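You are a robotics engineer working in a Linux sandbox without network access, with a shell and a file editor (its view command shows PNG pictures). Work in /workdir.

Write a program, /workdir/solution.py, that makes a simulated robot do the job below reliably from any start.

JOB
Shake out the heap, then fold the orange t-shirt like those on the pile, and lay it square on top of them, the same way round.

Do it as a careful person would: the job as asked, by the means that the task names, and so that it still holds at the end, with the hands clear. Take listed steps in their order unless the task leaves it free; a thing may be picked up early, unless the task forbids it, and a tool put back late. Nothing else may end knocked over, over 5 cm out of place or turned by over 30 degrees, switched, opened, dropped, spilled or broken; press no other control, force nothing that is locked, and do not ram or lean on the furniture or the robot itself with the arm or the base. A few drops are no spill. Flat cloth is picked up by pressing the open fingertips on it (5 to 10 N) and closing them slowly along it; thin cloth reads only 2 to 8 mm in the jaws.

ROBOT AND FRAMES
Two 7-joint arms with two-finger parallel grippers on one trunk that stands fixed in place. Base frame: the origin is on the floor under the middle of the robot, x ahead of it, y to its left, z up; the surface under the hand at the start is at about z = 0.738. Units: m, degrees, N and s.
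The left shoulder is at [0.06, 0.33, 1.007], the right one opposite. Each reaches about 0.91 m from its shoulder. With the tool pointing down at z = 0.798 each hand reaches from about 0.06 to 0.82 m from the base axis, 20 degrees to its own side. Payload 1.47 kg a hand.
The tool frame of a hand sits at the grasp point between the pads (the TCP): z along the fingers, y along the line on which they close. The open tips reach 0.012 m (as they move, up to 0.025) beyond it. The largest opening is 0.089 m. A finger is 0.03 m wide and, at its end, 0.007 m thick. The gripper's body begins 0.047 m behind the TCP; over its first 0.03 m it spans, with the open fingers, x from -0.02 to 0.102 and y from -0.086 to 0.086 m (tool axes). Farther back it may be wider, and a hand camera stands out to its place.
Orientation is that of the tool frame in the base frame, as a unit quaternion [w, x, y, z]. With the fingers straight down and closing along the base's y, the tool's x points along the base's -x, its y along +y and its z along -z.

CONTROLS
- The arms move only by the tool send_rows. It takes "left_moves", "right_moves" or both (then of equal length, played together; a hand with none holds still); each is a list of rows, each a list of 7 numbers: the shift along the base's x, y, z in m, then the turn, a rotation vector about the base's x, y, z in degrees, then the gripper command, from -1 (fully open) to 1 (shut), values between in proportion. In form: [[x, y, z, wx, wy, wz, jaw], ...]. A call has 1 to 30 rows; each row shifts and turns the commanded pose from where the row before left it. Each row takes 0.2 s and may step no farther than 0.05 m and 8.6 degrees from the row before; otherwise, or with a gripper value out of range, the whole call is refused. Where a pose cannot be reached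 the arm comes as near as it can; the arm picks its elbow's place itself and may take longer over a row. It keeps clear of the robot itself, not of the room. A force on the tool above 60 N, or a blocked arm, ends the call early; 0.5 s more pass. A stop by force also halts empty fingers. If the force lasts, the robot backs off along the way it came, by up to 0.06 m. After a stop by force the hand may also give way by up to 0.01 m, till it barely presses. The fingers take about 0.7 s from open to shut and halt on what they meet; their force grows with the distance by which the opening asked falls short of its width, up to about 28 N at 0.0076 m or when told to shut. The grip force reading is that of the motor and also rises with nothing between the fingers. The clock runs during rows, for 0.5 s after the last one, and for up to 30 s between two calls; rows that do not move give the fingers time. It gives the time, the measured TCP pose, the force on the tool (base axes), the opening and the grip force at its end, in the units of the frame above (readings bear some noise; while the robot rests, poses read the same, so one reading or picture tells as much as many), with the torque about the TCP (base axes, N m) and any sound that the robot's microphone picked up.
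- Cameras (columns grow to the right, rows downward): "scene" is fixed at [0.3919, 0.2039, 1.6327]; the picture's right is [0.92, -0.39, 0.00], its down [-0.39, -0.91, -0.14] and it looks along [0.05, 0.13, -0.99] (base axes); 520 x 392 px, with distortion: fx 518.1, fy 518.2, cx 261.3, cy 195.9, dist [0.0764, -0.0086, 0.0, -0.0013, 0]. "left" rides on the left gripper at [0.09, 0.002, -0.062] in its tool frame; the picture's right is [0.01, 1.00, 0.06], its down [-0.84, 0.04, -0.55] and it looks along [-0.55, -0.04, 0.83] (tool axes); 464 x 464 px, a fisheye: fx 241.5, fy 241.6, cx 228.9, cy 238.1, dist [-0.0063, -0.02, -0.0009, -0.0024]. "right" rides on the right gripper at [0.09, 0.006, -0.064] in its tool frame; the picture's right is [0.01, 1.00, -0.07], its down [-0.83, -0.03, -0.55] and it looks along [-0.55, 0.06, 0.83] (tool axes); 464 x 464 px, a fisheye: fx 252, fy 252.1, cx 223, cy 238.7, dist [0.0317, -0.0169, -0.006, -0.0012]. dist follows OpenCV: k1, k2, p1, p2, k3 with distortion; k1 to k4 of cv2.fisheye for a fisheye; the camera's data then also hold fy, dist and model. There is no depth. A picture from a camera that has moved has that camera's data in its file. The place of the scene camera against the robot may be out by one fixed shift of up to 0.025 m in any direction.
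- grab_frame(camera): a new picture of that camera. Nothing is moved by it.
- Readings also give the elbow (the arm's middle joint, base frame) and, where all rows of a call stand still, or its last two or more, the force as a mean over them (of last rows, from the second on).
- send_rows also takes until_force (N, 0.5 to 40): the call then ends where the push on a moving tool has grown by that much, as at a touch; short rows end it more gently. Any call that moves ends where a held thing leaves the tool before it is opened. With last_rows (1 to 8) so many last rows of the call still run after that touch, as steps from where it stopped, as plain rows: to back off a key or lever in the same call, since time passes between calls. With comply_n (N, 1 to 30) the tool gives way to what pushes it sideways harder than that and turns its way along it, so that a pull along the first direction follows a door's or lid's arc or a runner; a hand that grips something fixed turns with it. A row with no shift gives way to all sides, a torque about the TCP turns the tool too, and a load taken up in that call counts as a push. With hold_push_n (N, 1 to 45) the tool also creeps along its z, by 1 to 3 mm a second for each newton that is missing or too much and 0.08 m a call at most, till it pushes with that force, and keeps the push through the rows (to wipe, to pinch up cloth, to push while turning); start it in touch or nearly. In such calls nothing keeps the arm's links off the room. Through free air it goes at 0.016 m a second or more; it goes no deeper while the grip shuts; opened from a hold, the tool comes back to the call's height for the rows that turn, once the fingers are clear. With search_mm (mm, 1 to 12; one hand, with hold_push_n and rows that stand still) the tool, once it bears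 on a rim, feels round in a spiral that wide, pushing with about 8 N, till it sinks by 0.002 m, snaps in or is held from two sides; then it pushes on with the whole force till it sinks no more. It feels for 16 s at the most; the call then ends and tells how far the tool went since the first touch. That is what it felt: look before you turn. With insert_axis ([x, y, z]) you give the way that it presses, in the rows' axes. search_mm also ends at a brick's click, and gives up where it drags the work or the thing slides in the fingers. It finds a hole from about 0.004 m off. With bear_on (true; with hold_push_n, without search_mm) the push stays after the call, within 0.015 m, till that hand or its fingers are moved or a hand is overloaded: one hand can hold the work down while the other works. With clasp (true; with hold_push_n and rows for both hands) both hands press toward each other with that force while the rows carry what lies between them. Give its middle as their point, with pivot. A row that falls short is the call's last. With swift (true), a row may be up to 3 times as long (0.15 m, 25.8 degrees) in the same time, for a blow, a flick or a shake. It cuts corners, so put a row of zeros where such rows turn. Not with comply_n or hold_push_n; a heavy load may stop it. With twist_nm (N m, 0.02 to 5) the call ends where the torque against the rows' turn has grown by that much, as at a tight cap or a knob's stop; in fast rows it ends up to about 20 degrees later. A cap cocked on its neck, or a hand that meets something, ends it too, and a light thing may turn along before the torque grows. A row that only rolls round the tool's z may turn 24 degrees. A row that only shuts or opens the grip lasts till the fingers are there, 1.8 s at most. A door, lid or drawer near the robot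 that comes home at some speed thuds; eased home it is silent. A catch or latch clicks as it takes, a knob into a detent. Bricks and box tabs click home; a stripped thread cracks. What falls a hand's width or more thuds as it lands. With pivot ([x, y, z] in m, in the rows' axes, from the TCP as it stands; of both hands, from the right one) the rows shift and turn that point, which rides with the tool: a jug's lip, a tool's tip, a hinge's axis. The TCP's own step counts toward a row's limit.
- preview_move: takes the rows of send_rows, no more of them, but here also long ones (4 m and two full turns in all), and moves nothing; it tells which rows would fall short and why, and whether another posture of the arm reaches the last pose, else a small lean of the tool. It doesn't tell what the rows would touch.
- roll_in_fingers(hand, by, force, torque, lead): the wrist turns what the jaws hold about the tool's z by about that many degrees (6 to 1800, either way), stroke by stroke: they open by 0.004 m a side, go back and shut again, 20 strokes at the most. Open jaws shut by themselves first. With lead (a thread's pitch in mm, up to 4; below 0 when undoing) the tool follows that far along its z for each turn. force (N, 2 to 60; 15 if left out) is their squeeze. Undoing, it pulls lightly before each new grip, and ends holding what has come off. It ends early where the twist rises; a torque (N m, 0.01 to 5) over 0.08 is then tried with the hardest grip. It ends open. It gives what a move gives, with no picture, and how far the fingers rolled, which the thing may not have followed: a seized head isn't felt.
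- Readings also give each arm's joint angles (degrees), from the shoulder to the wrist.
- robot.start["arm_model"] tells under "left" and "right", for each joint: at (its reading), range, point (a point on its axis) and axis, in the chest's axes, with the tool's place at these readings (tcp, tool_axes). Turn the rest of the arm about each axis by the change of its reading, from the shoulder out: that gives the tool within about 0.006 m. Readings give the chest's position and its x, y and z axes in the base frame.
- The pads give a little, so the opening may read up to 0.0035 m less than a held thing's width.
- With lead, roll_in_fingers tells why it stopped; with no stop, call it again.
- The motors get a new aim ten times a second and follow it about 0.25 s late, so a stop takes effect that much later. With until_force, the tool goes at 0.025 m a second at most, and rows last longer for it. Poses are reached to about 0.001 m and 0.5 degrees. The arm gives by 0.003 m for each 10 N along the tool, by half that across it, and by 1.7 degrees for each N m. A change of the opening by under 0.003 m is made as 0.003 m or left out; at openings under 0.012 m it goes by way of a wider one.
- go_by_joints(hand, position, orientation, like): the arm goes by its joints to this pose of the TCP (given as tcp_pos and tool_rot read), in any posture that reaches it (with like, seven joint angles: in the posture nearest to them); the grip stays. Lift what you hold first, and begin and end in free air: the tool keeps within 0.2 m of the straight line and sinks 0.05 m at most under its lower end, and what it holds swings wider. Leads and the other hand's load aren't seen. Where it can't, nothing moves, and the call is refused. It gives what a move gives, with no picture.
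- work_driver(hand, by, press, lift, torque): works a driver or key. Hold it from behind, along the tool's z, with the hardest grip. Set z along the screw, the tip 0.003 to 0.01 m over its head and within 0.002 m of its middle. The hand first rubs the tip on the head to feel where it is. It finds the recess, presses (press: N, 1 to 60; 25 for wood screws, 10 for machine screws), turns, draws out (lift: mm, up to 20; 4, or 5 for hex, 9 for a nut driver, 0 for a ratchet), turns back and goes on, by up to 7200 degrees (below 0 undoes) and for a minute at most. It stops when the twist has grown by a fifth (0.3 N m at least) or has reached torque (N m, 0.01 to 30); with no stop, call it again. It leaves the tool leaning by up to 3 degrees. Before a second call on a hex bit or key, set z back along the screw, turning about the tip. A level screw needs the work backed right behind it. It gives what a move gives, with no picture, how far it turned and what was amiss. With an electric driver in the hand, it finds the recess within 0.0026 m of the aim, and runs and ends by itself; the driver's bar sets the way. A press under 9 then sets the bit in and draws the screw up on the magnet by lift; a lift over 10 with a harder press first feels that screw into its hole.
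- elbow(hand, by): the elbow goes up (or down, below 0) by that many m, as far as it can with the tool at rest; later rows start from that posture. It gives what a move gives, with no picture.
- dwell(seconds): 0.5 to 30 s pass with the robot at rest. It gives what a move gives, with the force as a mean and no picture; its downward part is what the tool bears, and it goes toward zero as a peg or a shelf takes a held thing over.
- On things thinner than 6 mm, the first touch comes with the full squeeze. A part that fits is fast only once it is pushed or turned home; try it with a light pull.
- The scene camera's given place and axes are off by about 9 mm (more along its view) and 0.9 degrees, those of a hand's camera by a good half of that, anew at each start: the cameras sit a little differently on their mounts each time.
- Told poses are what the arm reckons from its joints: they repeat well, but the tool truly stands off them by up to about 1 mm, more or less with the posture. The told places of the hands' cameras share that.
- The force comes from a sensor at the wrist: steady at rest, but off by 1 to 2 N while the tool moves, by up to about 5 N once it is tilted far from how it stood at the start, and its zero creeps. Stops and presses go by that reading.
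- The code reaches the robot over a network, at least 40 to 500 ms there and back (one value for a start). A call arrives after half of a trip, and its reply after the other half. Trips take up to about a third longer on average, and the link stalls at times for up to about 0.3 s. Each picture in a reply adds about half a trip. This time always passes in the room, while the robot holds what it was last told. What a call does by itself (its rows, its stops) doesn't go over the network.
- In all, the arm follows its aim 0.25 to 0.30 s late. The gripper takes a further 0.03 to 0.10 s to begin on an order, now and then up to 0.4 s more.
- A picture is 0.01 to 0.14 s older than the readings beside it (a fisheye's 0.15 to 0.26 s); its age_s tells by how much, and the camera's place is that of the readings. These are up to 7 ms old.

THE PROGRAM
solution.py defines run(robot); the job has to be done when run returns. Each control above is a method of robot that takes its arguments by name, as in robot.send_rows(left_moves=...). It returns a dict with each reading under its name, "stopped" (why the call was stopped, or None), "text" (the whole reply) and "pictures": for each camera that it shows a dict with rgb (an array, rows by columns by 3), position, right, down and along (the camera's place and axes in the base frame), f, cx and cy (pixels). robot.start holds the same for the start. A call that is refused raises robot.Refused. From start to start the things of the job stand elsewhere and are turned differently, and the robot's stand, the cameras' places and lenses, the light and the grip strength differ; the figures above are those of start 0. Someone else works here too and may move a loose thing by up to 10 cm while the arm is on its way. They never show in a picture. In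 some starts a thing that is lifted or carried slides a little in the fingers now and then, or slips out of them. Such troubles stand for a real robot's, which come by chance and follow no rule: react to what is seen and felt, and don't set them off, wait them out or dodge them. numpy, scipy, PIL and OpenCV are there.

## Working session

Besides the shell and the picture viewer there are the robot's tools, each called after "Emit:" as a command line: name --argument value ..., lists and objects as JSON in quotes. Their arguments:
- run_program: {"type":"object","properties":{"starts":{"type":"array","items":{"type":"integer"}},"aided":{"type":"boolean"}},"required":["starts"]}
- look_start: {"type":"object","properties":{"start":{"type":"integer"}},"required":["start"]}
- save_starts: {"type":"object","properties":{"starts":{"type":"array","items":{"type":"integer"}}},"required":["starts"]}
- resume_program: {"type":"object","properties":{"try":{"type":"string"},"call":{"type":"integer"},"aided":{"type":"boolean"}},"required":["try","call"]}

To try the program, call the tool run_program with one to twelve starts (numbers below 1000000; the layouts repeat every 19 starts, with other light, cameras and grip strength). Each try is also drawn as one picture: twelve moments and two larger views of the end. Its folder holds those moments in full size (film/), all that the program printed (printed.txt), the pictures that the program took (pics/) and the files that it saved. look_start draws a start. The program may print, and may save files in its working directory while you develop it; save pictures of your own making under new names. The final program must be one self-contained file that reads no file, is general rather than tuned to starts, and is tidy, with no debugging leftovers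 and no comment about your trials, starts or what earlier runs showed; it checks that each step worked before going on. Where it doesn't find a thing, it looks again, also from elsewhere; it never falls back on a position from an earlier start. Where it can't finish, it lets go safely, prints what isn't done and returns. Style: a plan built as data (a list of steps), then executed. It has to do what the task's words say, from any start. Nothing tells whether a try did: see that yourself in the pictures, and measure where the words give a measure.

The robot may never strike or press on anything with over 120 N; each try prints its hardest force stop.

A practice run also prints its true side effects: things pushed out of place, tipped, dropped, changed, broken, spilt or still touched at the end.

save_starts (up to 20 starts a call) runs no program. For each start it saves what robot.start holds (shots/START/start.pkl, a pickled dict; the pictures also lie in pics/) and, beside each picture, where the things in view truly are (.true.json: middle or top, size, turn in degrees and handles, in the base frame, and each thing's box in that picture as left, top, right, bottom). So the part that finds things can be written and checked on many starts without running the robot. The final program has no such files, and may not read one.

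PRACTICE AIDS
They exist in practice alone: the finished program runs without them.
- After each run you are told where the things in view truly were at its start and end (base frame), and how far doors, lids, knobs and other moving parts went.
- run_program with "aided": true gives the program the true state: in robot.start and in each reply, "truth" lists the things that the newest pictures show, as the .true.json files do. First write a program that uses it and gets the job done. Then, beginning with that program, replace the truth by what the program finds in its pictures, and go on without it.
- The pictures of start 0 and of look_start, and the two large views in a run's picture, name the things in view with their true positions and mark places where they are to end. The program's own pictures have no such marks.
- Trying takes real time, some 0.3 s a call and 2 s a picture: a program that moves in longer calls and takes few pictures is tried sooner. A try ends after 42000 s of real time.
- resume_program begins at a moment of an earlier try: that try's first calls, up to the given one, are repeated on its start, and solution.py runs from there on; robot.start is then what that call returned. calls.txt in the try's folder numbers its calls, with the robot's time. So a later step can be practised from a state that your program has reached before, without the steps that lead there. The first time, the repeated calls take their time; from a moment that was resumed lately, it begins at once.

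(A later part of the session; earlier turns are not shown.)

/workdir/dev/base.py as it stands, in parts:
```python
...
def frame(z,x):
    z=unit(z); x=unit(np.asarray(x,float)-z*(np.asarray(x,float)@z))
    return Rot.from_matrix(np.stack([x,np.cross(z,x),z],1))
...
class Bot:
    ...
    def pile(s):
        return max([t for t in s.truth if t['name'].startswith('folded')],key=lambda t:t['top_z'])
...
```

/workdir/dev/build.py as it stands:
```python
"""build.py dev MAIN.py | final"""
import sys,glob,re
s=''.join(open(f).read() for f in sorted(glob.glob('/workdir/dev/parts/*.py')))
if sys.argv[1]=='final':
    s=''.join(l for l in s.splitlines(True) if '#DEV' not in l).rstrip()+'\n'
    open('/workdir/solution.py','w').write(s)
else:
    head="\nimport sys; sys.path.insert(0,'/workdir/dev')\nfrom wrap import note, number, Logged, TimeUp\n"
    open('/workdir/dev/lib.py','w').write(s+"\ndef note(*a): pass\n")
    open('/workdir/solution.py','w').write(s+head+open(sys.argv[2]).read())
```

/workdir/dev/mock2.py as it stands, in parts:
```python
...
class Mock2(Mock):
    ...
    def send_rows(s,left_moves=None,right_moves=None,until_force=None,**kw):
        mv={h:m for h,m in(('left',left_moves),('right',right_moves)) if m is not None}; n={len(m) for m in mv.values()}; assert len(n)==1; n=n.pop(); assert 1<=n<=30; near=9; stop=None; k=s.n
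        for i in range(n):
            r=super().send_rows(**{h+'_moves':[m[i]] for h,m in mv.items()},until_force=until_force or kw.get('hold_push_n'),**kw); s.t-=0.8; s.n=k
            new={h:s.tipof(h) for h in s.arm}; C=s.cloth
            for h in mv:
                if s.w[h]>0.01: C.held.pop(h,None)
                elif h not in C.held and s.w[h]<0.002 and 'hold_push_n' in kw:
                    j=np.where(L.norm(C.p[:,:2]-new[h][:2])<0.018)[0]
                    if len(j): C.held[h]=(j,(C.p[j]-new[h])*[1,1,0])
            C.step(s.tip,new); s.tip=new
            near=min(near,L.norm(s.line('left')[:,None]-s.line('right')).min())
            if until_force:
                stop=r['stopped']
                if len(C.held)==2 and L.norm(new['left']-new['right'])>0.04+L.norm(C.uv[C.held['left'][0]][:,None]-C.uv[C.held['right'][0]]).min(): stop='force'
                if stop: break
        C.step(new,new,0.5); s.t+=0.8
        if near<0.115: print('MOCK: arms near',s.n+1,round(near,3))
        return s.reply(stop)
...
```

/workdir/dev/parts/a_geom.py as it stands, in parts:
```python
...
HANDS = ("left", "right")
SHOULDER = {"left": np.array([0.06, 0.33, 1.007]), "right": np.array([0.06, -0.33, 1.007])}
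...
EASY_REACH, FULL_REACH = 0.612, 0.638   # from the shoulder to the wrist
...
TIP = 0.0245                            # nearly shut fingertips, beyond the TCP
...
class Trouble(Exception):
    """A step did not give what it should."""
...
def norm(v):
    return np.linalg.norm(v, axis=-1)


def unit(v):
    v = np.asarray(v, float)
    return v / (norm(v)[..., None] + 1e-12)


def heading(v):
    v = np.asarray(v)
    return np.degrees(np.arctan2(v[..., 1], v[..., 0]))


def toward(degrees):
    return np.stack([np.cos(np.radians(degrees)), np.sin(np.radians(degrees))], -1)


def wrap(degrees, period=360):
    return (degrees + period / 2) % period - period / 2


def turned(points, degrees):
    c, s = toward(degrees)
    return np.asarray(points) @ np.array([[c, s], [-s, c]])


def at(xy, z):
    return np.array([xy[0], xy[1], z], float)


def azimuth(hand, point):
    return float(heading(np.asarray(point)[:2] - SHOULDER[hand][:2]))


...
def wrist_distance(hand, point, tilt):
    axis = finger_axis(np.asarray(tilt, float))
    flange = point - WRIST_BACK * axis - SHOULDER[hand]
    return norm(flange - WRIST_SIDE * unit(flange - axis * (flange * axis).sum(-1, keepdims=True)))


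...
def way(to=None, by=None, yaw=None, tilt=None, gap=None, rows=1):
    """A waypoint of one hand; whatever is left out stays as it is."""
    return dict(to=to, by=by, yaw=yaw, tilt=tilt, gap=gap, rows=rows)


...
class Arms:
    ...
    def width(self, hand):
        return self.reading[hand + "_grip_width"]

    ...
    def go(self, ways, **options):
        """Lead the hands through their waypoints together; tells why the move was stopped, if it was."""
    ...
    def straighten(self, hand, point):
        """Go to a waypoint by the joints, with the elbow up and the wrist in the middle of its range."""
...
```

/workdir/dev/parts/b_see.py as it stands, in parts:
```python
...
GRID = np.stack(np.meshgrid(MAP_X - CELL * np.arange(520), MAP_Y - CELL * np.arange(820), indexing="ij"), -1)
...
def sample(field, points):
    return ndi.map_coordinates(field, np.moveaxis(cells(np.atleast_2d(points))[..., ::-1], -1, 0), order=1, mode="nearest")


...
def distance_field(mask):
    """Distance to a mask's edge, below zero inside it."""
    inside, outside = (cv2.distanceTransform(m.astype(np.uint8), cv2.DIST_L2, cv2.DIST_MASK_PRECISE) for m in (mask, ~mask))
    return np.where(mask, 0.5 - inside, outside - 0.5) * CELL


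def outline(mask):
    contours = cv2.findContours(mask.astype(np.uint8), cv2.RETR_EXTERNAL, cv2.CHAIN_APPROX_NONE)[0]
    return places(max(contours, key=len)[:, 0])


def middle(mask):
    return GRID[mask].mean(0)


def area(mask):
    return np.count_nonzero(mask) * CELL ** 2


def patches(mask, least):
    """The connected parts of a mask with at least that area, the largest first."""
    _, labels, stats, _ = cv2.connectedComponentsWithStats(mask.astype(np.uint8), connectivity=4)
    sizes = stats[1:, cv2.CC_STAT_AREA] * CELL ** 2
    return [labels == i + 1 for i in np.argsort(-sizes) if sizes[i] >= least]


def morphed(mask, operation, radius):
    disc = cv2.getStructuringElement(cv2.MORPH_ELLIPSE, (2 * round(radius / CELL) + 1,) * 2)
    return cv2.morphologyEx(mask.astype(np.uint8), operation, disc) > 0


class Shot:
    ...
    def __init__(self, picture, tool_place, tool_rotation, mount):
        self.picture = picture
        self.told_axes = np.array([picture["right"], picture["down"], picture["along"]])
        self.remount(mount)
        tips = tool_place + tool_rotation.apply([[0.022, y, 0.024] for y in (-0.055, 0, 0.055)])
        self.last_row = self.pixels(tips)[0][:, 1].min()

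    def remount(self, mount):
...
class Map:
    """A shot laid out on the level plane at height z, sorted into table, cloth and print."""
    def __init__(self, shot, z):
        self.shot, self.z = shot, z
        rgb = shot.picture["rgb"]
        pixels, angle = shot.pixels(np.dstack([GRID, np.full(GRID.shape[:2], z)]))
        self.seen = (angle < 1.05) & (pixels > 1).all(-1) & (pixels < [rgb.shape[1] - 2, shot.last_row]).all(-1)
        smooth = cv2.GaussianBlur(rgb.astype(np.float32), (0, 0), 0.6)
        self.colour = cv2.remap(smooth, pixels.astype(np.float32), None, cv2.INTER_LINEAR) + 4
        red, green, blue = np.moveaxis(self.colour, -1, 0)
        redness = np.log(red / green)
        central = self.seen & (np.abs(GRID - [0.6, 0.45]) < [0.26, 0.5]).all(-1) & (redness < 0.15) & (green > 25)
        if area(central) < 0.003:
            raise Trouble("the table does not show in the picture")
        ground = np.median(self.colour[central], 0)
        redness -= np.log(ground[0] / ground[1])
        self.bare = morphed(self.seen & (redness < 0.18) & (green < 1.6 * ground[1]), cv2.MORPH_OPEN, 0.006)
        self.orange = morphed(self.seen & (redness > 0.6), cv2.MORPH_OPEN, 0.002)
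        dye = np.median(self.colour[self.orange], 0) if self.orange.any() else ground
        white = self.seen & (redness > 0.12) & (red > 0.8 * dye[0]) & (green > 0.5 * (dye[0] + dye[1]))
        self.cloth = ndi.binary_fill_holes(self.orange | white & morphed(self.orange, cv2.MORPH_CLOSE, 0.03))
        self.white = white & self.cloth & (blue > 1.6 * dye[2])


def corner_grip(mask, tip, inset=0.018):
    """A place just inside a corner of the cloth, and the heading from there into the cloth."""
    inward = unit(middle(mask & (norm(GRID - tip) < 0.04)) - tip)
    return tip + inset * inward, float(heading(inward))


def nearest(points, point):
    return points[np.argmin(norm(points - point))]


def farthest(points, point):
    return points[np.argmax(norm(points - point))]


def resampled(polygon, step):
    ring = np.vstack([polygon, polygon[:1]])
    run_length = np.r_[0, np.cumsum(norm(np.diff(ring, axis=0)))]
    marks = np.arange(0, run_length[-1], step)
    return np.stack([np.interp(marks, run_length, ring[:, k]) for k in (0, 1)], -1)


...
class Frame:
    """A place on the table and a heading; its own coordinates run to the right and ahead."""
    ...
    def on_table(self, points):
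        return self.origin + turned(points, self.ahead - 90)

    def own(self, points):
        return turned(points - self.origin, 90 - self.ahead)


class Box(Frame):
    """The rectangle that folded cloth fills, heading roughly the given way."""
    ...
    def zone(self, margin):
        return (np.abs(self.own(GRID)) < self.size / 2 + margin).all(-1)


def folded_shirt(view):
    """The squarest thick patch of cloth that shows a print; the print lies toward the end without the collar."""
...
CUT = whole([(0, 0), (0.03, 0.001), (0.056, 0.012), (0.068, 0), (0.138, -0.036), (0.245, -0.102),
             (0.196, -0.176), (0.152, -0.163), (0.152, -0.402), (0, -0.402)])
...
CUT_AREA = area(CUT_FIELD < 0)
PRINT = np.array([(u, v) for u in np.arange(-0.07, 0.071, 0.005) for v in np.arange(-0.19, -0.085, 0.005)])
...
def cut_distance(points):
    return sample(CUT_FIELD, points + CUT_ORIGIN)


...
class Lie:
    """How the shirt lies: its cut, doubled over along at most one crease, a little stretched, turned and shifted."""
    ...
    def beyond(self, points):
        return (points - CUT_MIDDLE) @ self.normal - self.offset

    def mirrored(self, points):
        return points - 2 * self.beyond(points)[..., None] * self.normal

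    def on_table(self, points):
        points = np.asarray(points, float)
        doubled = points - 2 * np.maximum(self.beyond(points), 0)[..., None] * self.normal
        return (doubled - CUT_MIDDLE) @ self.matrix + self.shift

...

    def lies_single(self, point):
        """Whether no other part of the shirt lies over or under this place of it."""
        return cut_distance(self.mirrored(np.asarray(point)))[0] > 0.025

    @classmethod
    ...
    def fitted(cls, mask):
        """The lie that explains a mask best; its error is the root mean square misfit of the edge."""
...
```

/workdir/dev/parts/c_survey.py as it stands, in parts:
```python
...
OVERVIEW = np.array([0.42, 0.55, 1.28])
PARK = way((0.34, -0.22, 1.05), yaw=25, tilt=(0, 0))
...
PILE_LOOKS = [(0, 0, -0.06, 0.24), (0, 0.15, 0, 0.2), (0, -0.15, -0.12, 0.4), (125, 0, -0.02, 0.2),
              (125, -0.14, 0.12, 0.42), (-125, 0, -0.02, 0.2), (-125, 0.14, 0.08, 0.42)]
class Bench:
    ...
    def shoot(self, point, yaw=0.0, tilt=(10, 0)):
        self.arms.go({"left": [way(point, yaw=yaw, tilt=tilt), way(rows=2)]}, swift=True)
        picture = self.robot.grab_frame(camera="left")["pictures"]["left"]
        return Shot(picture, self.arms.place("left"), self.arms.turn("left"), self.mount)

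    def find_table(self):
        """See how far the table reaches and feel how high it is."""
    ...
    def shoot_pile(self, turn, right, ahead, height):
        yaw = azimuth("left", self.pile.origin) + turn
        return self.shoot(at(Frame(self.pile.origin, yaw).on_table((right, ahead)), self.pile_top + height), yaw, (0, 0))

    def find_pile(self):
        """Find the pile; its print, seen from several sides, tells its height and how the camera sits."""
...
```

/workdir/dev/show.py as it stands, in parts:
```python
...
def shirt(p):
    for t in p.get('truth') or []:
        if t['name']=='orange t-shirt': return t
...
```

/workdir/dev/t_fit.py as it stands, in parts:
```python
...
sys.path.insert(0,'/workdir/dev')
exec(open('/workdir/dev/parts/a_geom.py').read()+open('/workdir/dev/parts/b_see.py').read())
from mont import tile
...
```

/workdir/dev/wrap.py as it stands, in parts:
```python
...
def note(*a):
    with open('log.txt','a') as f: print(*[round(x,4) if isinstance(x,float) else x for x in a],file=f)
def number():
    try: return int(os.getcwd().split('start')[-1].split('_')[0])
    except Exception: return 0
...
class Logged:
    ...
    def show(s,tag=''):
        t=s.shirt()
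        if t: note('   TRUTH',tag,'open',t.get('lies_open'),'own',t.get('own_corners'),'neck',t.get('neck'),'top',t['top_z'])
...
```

View /tmp/m.png

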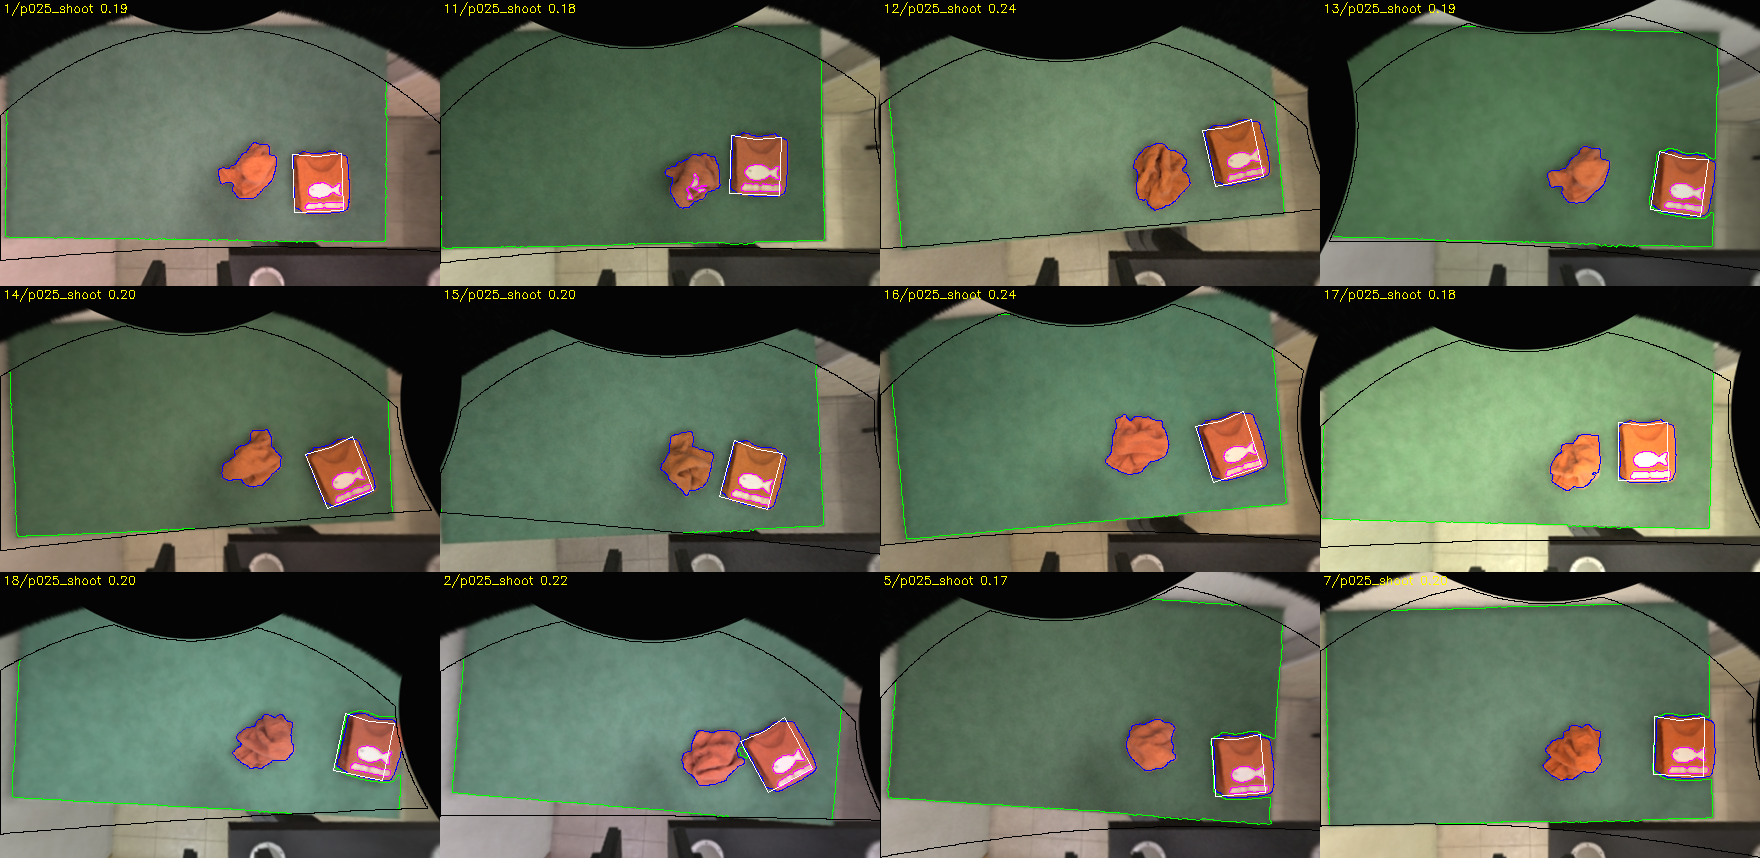

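```bash
cd /workdir; python3 - <<'E'
p='dev/parts/b_see.py'; s=open(p).read()
s=s.replace('''        tips = tool_place + tool_rotation.apply([[0.022, y, 0.024] for y in (-0.055, 0, 0.055)])
        self.last_row = self.pixels(tips)[0][:, 1].min()
''','''        fingertips = tool_place + tool_rotation.apply([0.018, 0, TIP])
        self.past_fingers = np.cross(tool_rotation.apply([0, 1, 0]), fingertips - self.place)
''')
s=s.replace('''        pixels, angle = shot.pixels(np.dstack([GRID, np.full(GRID.shape[:2], z)]))
        self.seen = (angle < 1.05) & (pixels > 1).all(-1) & (pixels < [rgb.shape[1] - 2, shot.last_row]).all(-1)
''','''        points = np.dstack([GRID, np.full(GRID.shape[:2], z)])
        pixels, angle = shot.pixels(points)
        self.seen = (angle < 1.05) & ((points - shot.place) @ shot.past_fingers > 0)
        self.seen &= ((pixels > 1) & (pixels < np.array(rgb.shape[1::-1]) - 2)).all(-1)
''')
s=s.replace('''    def lies_single(self, point):
        """Whether no other part of the shirt lies over or under this place of it."""
        return cut_distance(self.mirrored(np.asarray(point)))[0] > 0.025
''','''    def lies_single(self, points):
        """Whether no other part of the shirt lies over or under these places of it."""
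        return cut_distance(self.mirrored(np.asarray(points))) > 0.015

    def face(self, white):
        """1 if the part before the crease lies with its printed front up, else -1."""
        shows = sample(white.astype(np.float32), self.on_table(PRINT)) - 0.15 * self.lies_single(PRINT)
        return 1 if (shows * np.sign(-self.beyond(PRINT))).sum() > 0 else -1
''')
open(p,'w').write(s)
p='dev/parts/c_survey.py'; s=open(p).read()
s+='''    def look(self):
        """The table from above, and where on it the loose shirt lies."""
        best = None
        for shift in ((0, 0, 0), (-0.1, 0.05, 0), (0.1, 0.1, -0.02), (0, -0.25, 0)):
            view = Map(self.shoot(OVERVIEW + shift), self.table + 0.005)
            found = patches(view.cloth & ~self.pile.zone(0.012), 0.012)
            if found:
                best = view, found[0]
                if view.seen[morphed(found[0], cv2.MORPH_DILATE, 0.006)].all():
                    break
        if best is None:
            raise Trouble("the shirt was not found")
        return best


'''
s=s.replace("#DEV\n\n\n    def look","#DEV\n\n    def look")
open(p,'w').write(s)
E
cat > dev/parts/d_job.py <<'E'
# ---------------------------------------------------------------- handling the cloth

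RIGHT_REACH = 0.825                     # on the table, with the fingers leaning
HANG = 0.53                             # the shirt's length when it hangs by a corner
SEAM = np.array([0.125, -0.058])        # where a shoulder is held
RELEASE = 0.015
CREASE = np.array([(0.092, 0.0), (0.074, -0.402)])
STATIC = False  #DEV
PACKET_INSET, PACKET_BITE, PACKET_DIP = 0.055, 0.07, 7  #DEV
# What two hands lay down, from the right hand: its outline, the span of the hands, and a place the right one needs next.
DOUBLED = dict(shape=np.array([(0.02, -0.03), (-0.54, -0.03), (-0.45, 0.31), (-0.07, 0.31)]), span=0.52, next=(-0.07, 0.12))


def spread_layout():
    return dict(shape=SEAM * [-1, 1] - np.vstack([(0, 0.02), CUT]), span=2 * SEAM[0], next=(0.06 - SEAM[0], 0))


class Grip:
    """How a hand pinches cloth at a place: across a tip of it, or against its edge with the inner finger at rest."""

    def __init__(self, hand, place, z, inward, across=False, bite=0.04, facing=None, least_lean=0):
        outward = azimuth(hand, place)
        facing = outward if facing is None else facing
        wanted = facing + wrap(inward + (0 if across else 90) - facing, 180)
        leans = np.arange(least_lean, 46.0)
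        for freedom, most in ((150, 15), (45, 30), (20, 40), (0, 45)):
            self.yaw = outward + np.clip(wrap(wanted - outward), -freedom, freedom)
            reached = wrist_distance(hand, at(place, z + TIP), leans[:, None] * toward(self.yaw)) < EASY_REACH + 0.004
            lean = leans[np.argmax(reached)] if reached.any() else 45
            if lean <= max(most, least_lean):
                break
        self.tilt, self.bite, self.inward = lean * toward(self.yaw), bite, inward
        closing = toward(self.yaw + 90)
        self.place = np.asarray(place, float) - (0.01 * toward(inward) if across else 0)
        self.start = place - (0 if across else bite / 2 * (closing @ toward(inward)) * closing)


def in_right_reach(point):
    return norm(point - SHOULDER["right"][:2]) < RIGHT_REACH


def sharpest(edge, field, towards):
    """The tip of an outline that stands out farthest by the given measure."""
    return edge[np.argmax(towards)]


class Job(Bench):
    """The steps of the job."""

    def __init__(self, robot):
        super().__init__(robot)
        self.shirt = None

    def over(self, point, height):
        """The TCP's place with the fingertips that high over a place on the table."""
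        return at(point, self.table + TIP + height)

    def pinch(self, grips, thickness=0.004):
        """Press the open fingertips on the cloth and draw them together."""
        arms = self.arms
        for hand, grip in grips.items():
            arms.go({hand: [way(self.over(grip.start, 0.14), yaw=grip.yaw, tilt=grip.tilt, gap=grip.bite)]}, swift=True)
        arms.go({hand: [way(self.over(grip.start, thickness + 0.008))] for hand, grip in grips.items()})
        for hand in grips:
            arms.go({hand: [way(by=(0, 0, -thickness - 0.016), rows=4)]}, until_force=5)
        arms.go({hand: [way()] + [way(by=at(grip.place - grip.start, 0) / 5, gap=grip.bite * left / 5) for left in (4, 3, 2, 1, 0)]
                 for hand, grip in grips.items()}, hold_push_n=6)
        if any(arms.reading[hand + "_finger_force"] < 15 for hand in grips):
            arms.go({hand: [way()] for hand in grips})
        if any(arms.width(hand) < 0.0006 for hand in grips):
            raise Trouble("the fingers closed on nothing")

    def let_go(self):
        """Open both hands, raise them, and take the right one out of the way."""
        self.arms.go({hand: [way(by=(0, 0, 0.005), gap=0.05, rows=2), way(by=(0, 0, 0.1))] for hand in HANDS})
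        self.park()

    def park(self):
        self.arms.go({"left": [way(OVERVIEW, yaw=0, tilt=(10, 0))], "right": [PARK]}, swift=True)
        self.arms.straighten("right", PARK)
        self.arms.straighten("left", way(OVERVIEW, yaw=0, tilt=(10, 0)))

    def berth(self, layout):
        """Where the right hand ends, and which way the cloth trails, for it to lie on the table and off the pile."""
        off_pile, edge = distance_field(self.pile.zone(0)), resampled(layout["shape"], 0.02)

        def cost(frame):
            points = frame.on_table(edge)
            grip, hem = norm(frame.on_table([layout["next"], (0, 0.3)]) - SHOULDER["right"][:2])
            faults = [0.015 - sample(self.room, points).min(), 0.03 - sample(off_pile, points).min(), grip + 0.02 - RIGHT_REACH]
            return np.maximum(faults, 0).sum() + 0.1 * max(hem - 0.8, 0) + 1e-4 * abs(frame.ahead) - 0.01 * frame.origin[1]

        return min((Frame((x, y), ahead) for x in np.arange(0.28, 0.42, 0.01) for y in np.arange(0.24, 0.46, 0.01)
                    for ahead in (-15, -10, -5, 0, 5)), key=cost)

    def draw_out(self, mask, tip):
        """Lift the shirt by a tip, shake it, and lay it out lengthwise with that tip in the right hand's reach."""
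        place, inward = corner_grip(mask, tip)
        grip = Grip("left", place, self.table, inward, across=True)
        end = self.berth(DOUBLED).on_table((-0.05, 0.11))
        self.pinch({"left": grip})
        top = self.over(end + (HANG - 0.01) * toward(80), HANG)
        shake = [way(top - (0, 0, 0.09)), way(top + (0, 0, 0.02))] * 2
        self.arms.go({"left": [way(by=(0, 0, 0.28)), way(top, yaw=wrap(grip.yaw + 60 - inward) + 20, tilt=(0, 0)), *shake,
                               way(), way(self.over(end, 0.012), rows=10), way(),
                               way(by=(0, 0, 0.005), gap=0.05, rows=2), way(by=(0, 0, 0.12))]}, swift=True)
        if self.arms.reading["stopped"]:
            raise Trouble("the shirt slipped from the fingers")

    def shake_open(self, grips, layout):
        """Lift the shirt with both hands, draw it taut, shake it, and swing it out flat onto the table."""
        arms, berth, hang = self.arms, self.berth(layout), layout["shape"][:, 1].max()
        between = grips["left"].place - grips["right"].place
        turn, span = wrap(berth.ahead + 90 - heading(between)), min(norm(between), layout["span"]) - 0.01
        travel = np.arange(0.2, 0.42, 0.005)
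        far = travel[norm(berth.on_table(np.c_[0 * travel, travel]) - SHOULDER["right"][:2]) < 0.86].max(initial=0.2)
        note('berth', berth.origin, berth.ahead, 'far', far, 'span', span, 'turn', turn)  #DEV

        def both(stations):
            return {hand: [way(self.over(berth.on_table((-span * (hand == "left"), ahead)), height), yaw=grip.yaw + turn,
                               tilt=turned(grip.tilt, turn)) for ahead, height in stations] for hand, grip in grips.items()}

        self.pinch(grips)
        back = max(min(far, 0.32) - 0.25, 0)
        arms.go({hand: [way(by=(0, 0, 0.25))] + ways for hand, ways in both([(back, hang + 0.04)] * 2).items()}, swift=True)
        apart = at(toward(berth.ahead + 90), 0) * (1.18 * layout["span"] - span) / 2
        arms.go({"left": [way(by=apart, rows=10)], "right": [way(by=-apart, rows=10)]}, until_force=3.5)
        span = 0.975 * norm(arms.place("left") - arms.place("right"))
        note('span', span)  #DEV
        shake = [(back, hang + 0.13), (back, hang + 0.03)] * 2
        if STATIC and far > hang + 0.02:  #DEV
            arms.go(both(shake), swift=True)  #DEV
            arms.go(both([(far, hang + 0.03), (far - 0.02, hang - 0.02), (0.04, RELEASE + 0.025)]))  #DEV
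        else:  #DEV
            far = min(far, 0.32)
            fling = [(far - 0.11, hang + 0.02), (far, hang - 0.06), (far, hang + 0.05), (far - 0.04, hang - 0.085),
                     (far - 0.11, hang - 0.205), (far - 0.195, max(hang - 0.31, RELEASE + 0.01))]
            arms.go(both(shake + fling), swift=True)
            self.robot.show('flung')  #DEV
        arms.go({hand: ways + [way(by=(0, 0, 0.005), gap=0.05, rows=2), way(by=(0, 0, 0.09))]
                 for hand, ways in both([(0, RELEASE)]).items()})
        if arms.reading["stopped"]:
            raise Trouble("the shirt slipped from the fingers")
        self.park()

    def two_grips(self, right, left, **how):
        """Grips of both hands at (place, inward) each, or None if the arms cannot take them together."""
        line = heading(left[0] - right[0])
        if in_right_reach(right[0]) and 25 < line < 160 and norm(left[0] - right[0]) > 0.18 and azimuth("left", left[0]) > 12:
            return {"left": Grip("left", left[0], self.table, left[1], facing=line, **how),
                    "right": Grip("right", right[0], self.table, right[1], **how)}

    def spread(self):
        """Shake the shirt out until it lies flat on its front with the collar toward the robot."""
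        drawn_out = False
        flings = 0  #DEV
        for _ in range(16):
            view, mask = self.look()
            self.robot.show('look')  #DEV
            edge = outline(mask)
            edge = edge[(sample(self.room, edge) > 0.005) & (sample(distance_field(self.pile.zone(0)), edge) > 0.025)]
            lie = Lie.fitted(mask) if area(mask) > 0.55 * CUT_AREA else None
            known = lie is not None and lie.error < 0.004 + 0.016 * (area(mask) / CUT_AREA - 0.5)
            note('STATE area', area(mask) / CUT_AREA, 'fit', lie and (lie.error, lie.values, lie.face(view.white)), known)  #DEV
            grips, tip = None, farthest(edge, middle(mask))
            if known:
                face = lie.face(view.white)
                flat = lie.beyond(CUT).max() < 0.025 and lie.error < 0.005
                flat = flat or flings >= 2 and area(mask) > 0.82 * CUT_AREA  #DEV
                if flat and face < 0 and abs(wrap(lie.angle - 85)) < 25:
                    self.shirt = Frame(lie.on_table((0, 0)), lie.angle + 90)
                    return
                seams = SEAM * [(face, 1), (-face, 1)]
                holds = [(lie.on_table(seam), heading(lie.on_table(seam) - lie.on_table(seam + (0, 0.005)))) for seam in seams]
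                grips, layout = self.two_grips(*holds) if lie.lies_single(seams).all() else None, spread_layout()
                tip = nearest(edge, lie.on_table((0.255 * face, -0.102)))
                flings += bool(grips)  #DEV
            elif drawn_out:
                held = edge[np.argmin(edge @ toward(80))]
                tip = farthest(edge, held)
                note('length', norm(tip - held))  #DEV
                if norm(tip - held) > 0.46:
                    grips, layout = self.two_grips(corner_grip(mask, held), corner_grip(mask, tip), across=True), DOUBLED
            try:
                drawn_out = False
                if grips:
                    self.shake_open(grips, layout)
                else:
                    self.draw_out(mask, tip)
                    drawn_out = True
            except Trouble as trouble:
                note('TROUBLE', trouble)  #DEV
                self.let_go()
        raise Trouble("the shirt would not lie flat")

    def turn_over(self, place, target, bite, thickness, rest):
        """Pinch an edge and carry it over in an arch, to end that high above the table."""
        grip = Grip("left", place, self.table, heading(target - place), bite=bite)
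        self.pinch({"left": grip}, thickness)
        rise = 0.4 * norm(target - place)
        arch = [way(self.over(place + share * (target - place), rest + height * rise), rows=2)
                for share, height in ((0.15, 0.5), (0.42, 1), (0.7, 0.75), (1, 0))]
        if self.arms.go({"left": arch + [way(by=(0, 0, 0.005), gap=0.05, rows=2), way(by=(0, 0, 0.09))]}):
            raise Trouble("the edge slipped from the fingers")

    def fold_in(self, side, along):
        """Carry the side edge, at that place along the shirt, over the lengthwise crease."""
        points = self.shirt.own(GRID[self.look()[1]]) * [side, 1]
        along = max(along, points[points[:, 0] > 0.05, 1].min() + 0.024)
        edge = points[np.abs(points[:, 1] - along) < 0.006, 0].max()
        note('fold_in', side, along, 'edge', edge)  #DEV
        if edge > 0.115:
            place, normal = np.array([edge - 0.03, along]), turned(unit(CREASE[0] - CREASE[1]), -90)
            target = place - 2 * ((place - CREASE[0]) @ normal) * normal
            self.turn_over(*self.shirt.on_table(np.array([place, target]) * [side, 1]), 0.04, 0.004, 0.014)

    def fold_hem(self):
        """Carry the hem over onto the shoulders."""
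        mask = self.look()[1]
        strip = Box(mask, self.shirt.ahead)
        points = strip.own(GRID[mask])
        hem = np.array([points[points[:, 1] < 0.04 - strip.size[1] / 2, 0].mean(), points[np.abs(points[:, 0]) < 0.02, 1].min()])
        note('strip', strip.origin, strip.ahead, strip.size, hem)  #DEV
        self.turn_over(*strip.on_table([hem + (0, 0.045), (0, strip.size[1] / 2 - 0.06)]), 0.045, 0.01, 0.025)

    def lay_on_pile(self):
        """Take the folded shirt by its collar end with both hands and turn it over onto the pile."""
        packet = Box(self.look()[1], self.shirt.ahead)
        note('packet', packet.origin, packet.ahead, packet.size)  #DEV
        held, hang, ahead = packet.size[1] / 2 - PACKET_INSET, packet.size[1] - PACKET_INSET, wrap(packet.ahead - 180)
        sides = {"left": 0.06, "right": -0.06}
        grips = {hand: Grip(hand, packet.on_table((side, held)), self.table, ahead, bite=PACKET_BITE, facing=ahead + 90,
                            least_lean=38 * (hand == "right")) for hand, side in sides.items()}
        grips["left"].tilt = 12 * toward(ahead - 90)
        for grip in grips.values():
            grip.tilt = grip.tilt + PACKET_DIP * toward(ahead)
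        self.pinch(grips, 0.016)
        turn, top = wrap(self.pile.ahead - ahead), self.pile_top - self.table
        ways = {}
        for hand, side in sides.items():
            ways[hand] = [way(self.over(packet.on_table((side, held - hang * back)), hang * up), rows=2)
                          for back, up in ((0.15, 0.5), (0.55, 0.95), (0.9, 1.35))]
            ways[hand] += [way(self.over(self.pile.on_table((-side, held - hang * back)), top + 0.014 + hang * up), rows=2,
                               yaw=grips[hand].yaw + turn, tilt=turned(grips[hand].tilt, turn))
                           for back, up in ((1.08, 1.1), (1.08, 1.1), (1.05, 0.9), (0.65, 0.75), (0.3, 0.45), (0, 0))]
            ways[hand] += [way(by=(0, 0, 0.005), gap=0.07, rows=3), way(by=(0, 0, 0.09))]
        if self.arms.go(ways):
            raise Trouble("the folded shirt slipped from the fingers")
        self.park()

    def check_pile(self):
        view = Map(self.shoot_pile(*PILE_LOOKS[0]), self.pile_top + 0.008)
        self.shoot_pile(20, 0, 0.22, 0.1)  #DEV
        self.shoot_pile(125, 0, 0.22, 0.1)  #DEV
        box = folded_shirt(view)
        note('final', box and (box.origin, box.ahead, box.size))  #DEV
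        self.park()


E
cat > dev/m_full.py <<'E'
import traceback
def run(robot):
    global SEAM,RELEASE,STATIC,PACKET_INSET,PACKET_BITE,PACKET_DIP
    robot=Logged(robot,limit=5400); j=robot.job=Job(robot); N=number()
    SEAM=np.array([(0.125,-0.058),(0.17,-0.083)][N%2]); RELEASE=(0.015,0.035)[N//2%2]; STATIC=N%3==0
    PACKET_INSET,PACKET_BITE,PACKET_DIP=[(0.055,0.07,7),(0.06,0.05,0),(0.045,0.05,0)][N%3]
    order=[(-0.112,-0.5),(-0.5,-0.112)][N//4%2]
    note('VARIANT',SEAM,RELEASE,STATIC,PACKET_INSET,PACKET_BITE,PACKET_DIP,order)
    try:
        j.find_table(); j.find_pile(); j.spread()
        for f,a in [(j.fold_in,(s,v)) for s in(1,-1) for v in order]+[(j.fold_hem,()),(j.lay_on_pile,()),(j.check_pile,())]:
            for _ in range(2):
                try: f(*a); break
                except Trouble as e: note('TROUBLE',e); j.let_go()
    except (Exception,TimeUp) as e:
        note(traceback.format_exc()); print('EXC',repr(e)[:100])
E
python3 dev/build.py dev dev/m_full.py; time python3 dev/mock2.py 1; grep -hv '^\[\|^mount\|TRUTH' /tmp/runs/x_start1/log.txt | cut -c1-200
```

```text
1 ok 410 mount [ 0.0023 -0.0036 -0.001  -0.0059  0.0053  0.0043] pile [0.44  0.143] 2.1 0.749
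VARIANT [ 0.17  -0.083] 0.015 False 0.06 0.05 0 (-0.112, -0.5)
pile [0.4398 0.1435] 1.1055 [0.1787 0.2051] 0.7872 table 0.749
STATE area 0.1702 fit None False
STATE area 0.5053 fit None False
length 0.4842
berth [0.34 0.28] -10.0 far 0.39 span 0.4582 turn -15.4581
span 0.4923
STATE area 0.6095 fit (0.00483464775258828, array([ 0.3454,  0.5368,  0.6477,  2.332 , -0.0481, -0.014 , -0.0495,  0.0161]), -1) True
STATE area 0.5165 fit None False
length 0.4631
berth [0.34 0.28] -10.0 far 0.39 span 0.4372 turn -5.986
span 0.4778
STATE area 0.4497 fit None False
STATE area 0.4295 fit None False
length 0.4845
berth [0.34 0.28] -10.0 far 0.39 span 0.4587 turn -2.3732
span 0.4775
STATE area 0.7616 fit (0.003816568010779014, array([ 0.4323,  0.5098,  3.8343,  5.2644,  0.0949, -0.0318, -0.0099, -0.0089]), 1) True
berth [0.36 0.33] -15.0 far 0.355 span 0.3192 turn 35.8353
span 0.3511
STATE area 0.9204 fit (0.0041989950780855516, array([ 0.4967,  0.4706,  1.3093,  3.6533,  0.1595, -0.027 , -0.0127,  0.009 ]), -1) True
berth [0.36 0.33] -15.0 far 0.355 span 0.3208 turn -0.5481
span 0.3521
STATE area 0.7326 fit (0.010727322154034307, array([ 0.4831,  0.4766,  1.2633,  1.7043,  0.0746, -0.0407,  0.0547, -0.1043]), -1) False
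STATE area 0.5441 fit None False
length 0.4853
berth [0.34 0.28] -10.0 far 0.39 span 0.4595 turn 13.9452
TROUBLE the fingers closed on nothing
STATE area 0.5439 fit None False
STATE area 0.5316 fit None False
length 0.4814
berth [0.34 0.28] -10.0 far 0.39 span 0.4555 turn 2.7281
span 0.4749
STATE area 0.6854 fit (0.0058819606263119575, array([ 0.4424,  0.5072,  3.835 ,  5.3612,  0.063 , -0.0294,  0.0049, -0.0077]), 1) True
berth [0.36 0.33] -15.0 far 0.355 span 0.32 turn 35.7265
span 0.3516
STATE area 0.9688 fit (0.0037180536544798326, array([ 0.4973,  0.4736,  1.3095,  6.2783,  0.2298, -0.0219, -0.0191,  0.0085]), -1) True
fold_in 1 -0.112 edge 0.225
fold_in 1 -0.3726 edge 0.1492
fold_in -1 -0.112 edge 0.2312
fold_in -1 -0.3727 edge 0.1531
strip [0.5092 0.4744] 169.9266 [0.3544 0.3852] [-0.0022 -0.1946]
packet [0.3797 0.4958] 174.9266 [0.4233 0.2002]
final (array([0.4704, 0.1495]), -25.607267389565504, array([0.2486, 0.2557]))
real	0m58.121s
user	0m57.365s
sys	0m0.435s
```

View /tmp/m.png

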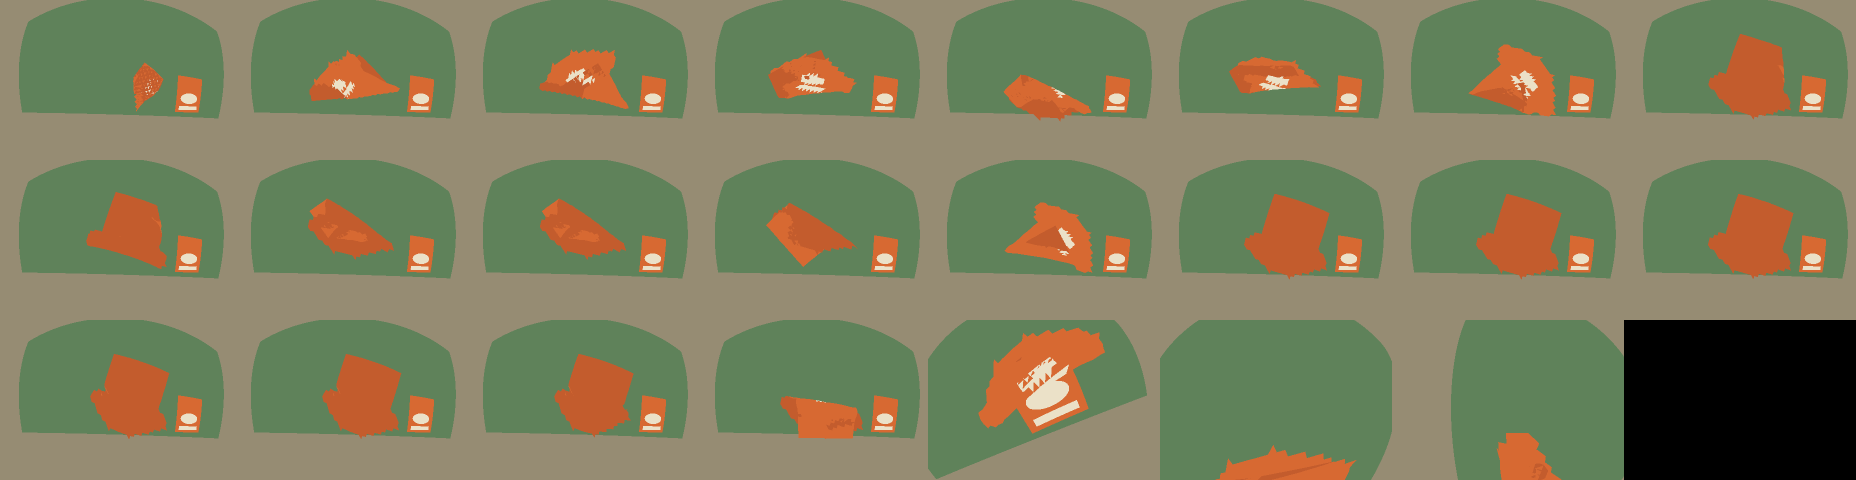

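```bash
cd /workdir; grep 'fold_in' /tmp/runs/x_start1/log.txt | head -16 | cut -c1-150; sed -i 's/if len(j): C.held\[h\]=(j,(C.p\[j\]-new\[h\])\*\[1,1,0\])/if len(j): C.held[h]=(j[[np.argmin(L.norm(C.p[j]-new[h]))]] if len(j)<5 else j,0)/' dev/mock2.py; (python3 dev/mock2.py 12 15 > /tmp/a.txt &) ; python3 dev/mock2.py 6 11; sleep 15; cat /tmp/a.txt; grep -h 'berth\|^strip\|^packet\|^final' /tmp/runs/x_start{12,15,6,11}/log.txt | cut -c1-70 | awk '!s[$1$2$3$4]++'
```

```text
[179] fold_in/look/shoot real 0 t=312.2  l:[0.42, 0.55, 1.28] F[0, 0, 0] w0.05 q[-32, -5, -2, 71, 6, 105, -33]
[180] fold_in/look/shoot real 0
fold_in 1 -0.112 edge 0.225
[181] fold_in/turn_over/pinch real 0 t=313.6  l:[0.4768, 0.7036, 0.9135] F[0, 0, 0] w0.04 q[-37, 20, -6, 100, 2, 60, -61]
[182] fold_in/turn_over/pinch real 0 t=315.0  l:[0.4768, 0.7036, 0.7855] F[0, 0, 0] w0.04 q[-37, 31, -5, 107, 4, 43, -62]
[183] fold_in/turn_over/pinch real 0 t=316.4 force l:[0.4767, 0.7035, 0.7735] F[0, 0, 0] w0.04 q[-38, 32, -5, 107, 4, 41, -62]
[184] fold_in/turn_over/pinch real 0 t=318.4  l:[0.4707, 0.6845, 0.7735] F[0, 0, 0] w0.004 q[-36, 30, -5, 111, 4, 39, -61]
[185] fold_in/turn_over real 1 t=321.6  l:[0.4057, 0.4787, 0.8825] F[0, 0, 0] w0.05 q[-25, -11, 1, 144, 0, 47, -41]
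[186] fold_in/look/shoot real 0 t=323.4  l:[0.42, 0.55, 1.28] F[0, 0, 0] w0.05 q[-30, -5, -5, 71, 5, 105, -33]
[187] fold_in/look/shoot real 0
fold_in 1 -0.3726 edge 0.1492
[188] fold_in/turn_over/pinch real 0 t=325.0  l:[0.7089, 0.5629, 0.9135] F[0, 0, 0] w0.04 q[-21, 46, 2, 59, -1, 71, -37]
[189] fold_in/turn_over/pinch real 0 t=326.4  l:[0.7089, 0.563, 0.7855] F[0, 0, 0] w0.04 q[-21, 57, 2, 61, -2, 62, -37]
[190] fold_in/turn_over/pinch real 0 t=327.8 force l:[0.7089, 0.5629, 0.7735] F[0, 0, 0] w0.04 q[-21, 58, 2, 61, -2, 61, -37]
[191] fold_in/turn_over/pinch real 0 t=329.8  l:[0.7029, 0.5439, 0.7735] F[0, 0, 0] w0.004 q[-20, 55, 2, 67, -2, 58, -35]
[192] fold_in/turn_over real 1 t=333.0  l:[0.6765, 0.4603, 0.8825] F[0, 0, 0] w0.05 q[-14, 36, 3, 81, -2, 63, -28]
6 ok 270 mount [-0.0026  0.0046  0.0039  0.0032 -0.0029 -0.0057] pile [0.588 0.031] 39.6 0.742
11 ok 324 mount [-0.0024 -0.0001 -0.0007  0.0038 -0.0002 -0.0026] pile [0.504 0.153] -2.0 0.749
MOCK: short 47 {'left': (0.025, array([0.375, 0.78 , 0.897]), array([-175.,  -43.,  107.,  102.,   44.,   69.,    2.]))}
MOCK: short 49 {'left': (0.021, array([0.375, 0.78 , 0.854]), array([-175.,  -52.,  105.,  104.,   54.,   69.,   -3.]))}
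MOCK: short 49 {'left': (0.02, array([0.375, 0.78 , 0.811]), array([-175.,  -60.,  105.,  105.,   63.,   70.,   -7.]))}
MOCK: short 49 {'left': (0.021, array([0.375, 0.78 , 0.769]), array([-175.,  -68.,  105.,  104.,   72.,   71.,  -10.]))}
MOCK: short 50 {'left': (0.031, array([0.36 , 0.792, 0.763]), array([-175.,  -74.,  101.,  104.,   77.,   76.,  -11.]))}
MOCK: short 50 {'left': (0.027, array([0.36 , 0.792, 0.758]), array([-175.,  -78.,   99.,  104.,   80.,   79.,  -12.]))}
MOCK: arms near 50 0.095
MOCK: arms near 51 0.097
MOCK: short 52 {'left': (0.024, array([0.36 , 0.794, 0.757]), array([-175.,  -84.,   95.,  103.,   85.,   84.,  -12.]))}
MOCK: short 52 {'left': (0.027, array([0.361, 0.796, 0.757]), array([-175.,  -86.,   94.,  103.,   87.,   85.,  -12.]))}
MOCK: short 52 {'left': (0.03, array([0.361, 0.798, 0.757]), array([-175.,  -87.,   93.,  102.,   88.,   86.,  -12.]))}
MOCK: short 52 {'left': (0.032, array([0.361, 0.8  , 0.757]), array([-175.,  -88.,   92.,  102.,   88.,   87.,  -12.]))}
MOCK: short 52 {'left': (0.035, array([0.361, 0.802, 0.757]), array([-175.,  -89.,   92.,  102.,   89.,   88.,  -12.]))}
MOCK: arms near 52 0.093
MOCK: short 53 {'left': (0.039, array([0.361, 0.802, 0.882]), array([-175.,  -76.,   84.,   98.,   75.,   94.,  -11.]))}
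MOCK: short 53 {'left': (0.052, array([0.361, 0.802, 1.007]), array([-175.,  -59.,   82.,   88.,   59.,   97.,   -5.]))}
MOCK: arms near 53 0.089
MOCK: short 54 {'left': (0.004, array([0.35 , 0.751, 1.107]), array([-175.,  -49.,   76.,   81.,   50.,  106.,   -3.]))}
MOCK: short 54 {'left': (0.013, array([0.35 , 0.759, 1.107]), array([-175.,  -46.,   80.,   80.,   47.,  104.,   -2.]))}
MOCK: short 55 {'left': (0.06, array([0.341, 0.777, 1.197]), array([-175.,  -33.,   87.,   68.,   37.,  105.,    6.]))}
MOCK: short 55 {'left': (0.027, array([0.341, 0.777, 1.097]), array([-175.,  -37.,   90.,   81.,   38.,   97.,    3.]))}
MOCK: short 55 {'left': (0.058, array([0.341, 0.777, 1.197]), array([-175.,  -30.,   90.,   68.,   33.,  104.,    8.]))}
MOCK: short 55 {'left': (0.027, array([0.341, 0.777, 1.097]), array([-175.,  -35.,   92.,   82.,   35.,   95.,    5.]))}
MOCK: short 56 {'left': (0.04, array([0.371, 0.777, 1.097]), array([-175.,  -38.,   93.,   78.,   38.,   97.,    7.]))}
MOCK: short 56 {'left': (0.053, array([0.4  , 0.777, 1.097]), array([-175.,  -41.,   93.,   75.,   42.,   98.,    9.]))}
MOCK: short 56 {'left': (0.066, array([0.43 , 0.777, 1.097]), array([-175.,  -44.,   93.,   72.,   45.,   99.,   11.]))}
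MOCK: short 56 {'left': (0.072, array([0.459, 0.777, 1.097]), array([-175.,  -46.,   93.,   69.,   49.,   99.,   13.]))}
MOCK: short 56 {'left': (0.068, array([0.489, 0.777, 1.097]), array([-175.,  -48.,   93.,   67.,   52.,   96.,   15.]))}
MOCK: short 56 {'left': (0.064, array([0.518, 0.777, 1.097]), array([-175.,  -49.,   93.,   66.,   56.,   93.,   17.]))}
MOCK: short 56 {'left': (0.062, array([0.548, 0.777, 1.097]), array([-175.,  -51.,   93.,   65.,   59.,   90.,   19.]))}
MOCK: short 56 {'left': (0.057, array([0.577, 0.777, 1.097]), array([-175.,  -53.,   93.,   64.,   63.,   86.,   20.]))}
MOCK: short 56 {'left': (0.055, array([0.607, 0.777, 1.097]), array([-175.,  -55.,   93.,   63.,   67.,   82.,   21.]))}
MOCK: short 56 {'left': (0.054, array([0.636, 0.777, 1.097]), array([-175.,  -57.,   93.,   62.,   71.,   78.,   23.]))}
MOCK: short 56 {'left': (0.049, array([0.666, 0.777, 1.097]), array([-175.,  -59.,   93.,   61.,   75.,   72.,   23.]))}
MOCK: short 56 {'left': (0.055, array([0.656, 0.777, 1.072]), array([-175.,  -60.,   93.,   62.,   75.,   75.,   23.]))}
MOCK: short 56 {'left': (0.059, array([0.646, 0.777, 1.047]), array([-175.,  -62.,   93.,   63.,   75.,   78.,   22.]))}
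MOCK: short 56 {'left': (0.064, array([0.618, 0.777, 1.026]), array([-175.,  -62.,   92.,   64.,   72.,   83.,   21.]))}
MOCK: short 56 {'left': (0.071, array([0.59 , 0.777, 1.005]), array([-175.,  -63.,   92.,   66.,   70.,   88.,   19.]))}
MOCK: short 56 {'left': (0.078, array([0.562, 0.777, 0.984]), array([-175.,  -64.,   92.,   67.,   68.,   92.,   17.]))}
MOCK: short 56 {'left': (0.081, array([0.534, 0.777, 0.963]), array([-175.,  -65.,   92.,   70.,   66.,   95.,   14.]))}
MOCK: short 56 {'left': (0.061, array([0.506, 0.777, 0.942]), array([-175.,  -66.,   91.,   75.,   66.,   94.,   10.]))}
MOCK: short 56 {'left': (0.042, array([0.478, 0.777, 0.922]), array([-175.,  -67.,   91.,   81.,   67.,   92.,    6.]))}
MOCK: short 56 {'left': (0.023, array([0.451, 0.777, 0.901]), array([-175.,  -67.,   91.,   87.,   67.,   90.,    2.]))}
MOCK: short 56 {'left': (0.006, array([0.423, 0.777, 0.88 ]), array([-175.,  -68.,   92.,   93.,   68.,   87.,   -2.]))}
12 ok 284 mount [-0.0012 -0.0021 -0.001  -0.0066  0.0061 -0.0053] pile [0.549 0.015] 13.0 0.732
15 ok 302 mount [ 0.0054  0.0005 -0.0068  0.0027 -0.0028  0.0053] pile [0.417 0.167] -14.6 0.75
berth [0.28 0.27] 0.0 far 0.395 span 0.4581 turn -1.0081
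berth [0.29 0.27] 0.0 far 0.385 span 0.2315 turn 41.889
strip [0.4367 0.3919] 170.7537 [0.4018 0.3952] [ 0.0103 -0.2011]
packet [0.3328 0.4083] 171.7537 [0.4265 0.1894]
final (array([0.5812, 0.0359]), -17.3298014896882, array([0.3054, 0.25
berth [0.29 0.32] -10.0 far 0.41 span 0.4416 turn 9.2552
berth [0.31 0.32] -15.0 far 0.415 span 0.3144 turn 34.6071
strip [0.4546 0.4485] 152.6878 [0.3903 0.3923] [ 0.0057 -0.2003]
packet [0.3619 0.4953] 148.6878 [0.4119 0.1938]
final (array([0.4476, 0.1777]), -22.895531951965765, array([0.3238, 0.
berth [0.32 0.24] 0.0 far 0.38 span 0.4574 turn 11.98
berth [0.34 0.31] -15.0 far 0.405 span 0.2325 turn 25.5319
strip [0.5138 0.4243] 164.7981 [0.3071 0.3948] [ 0.0036 -0.2   ]
packet [0.4053 0.4154] 163.7981 [0.3953 0.1953]
final (array([0.5669, 0.0817]), 64.43571515153434, array([0.2741, 0.27
berth [0.29 0.3 ] -5.0 far 0.39 span 0.4522 turn 6.0038
berth [0.31 0.32] -10.0 far 0.385 span 0.3167 turn 29.4244
strip [0.4769 0.4798] 170.3269 [0.3832 0.3409] [ 0.0031 -0.1717]
packet [0.3915 0.4957] 173.3269 [0.4107 0.1681]
final (array([0.5233, 0.1663]), -7.52005866888184, array([0.3562, 0.22
```

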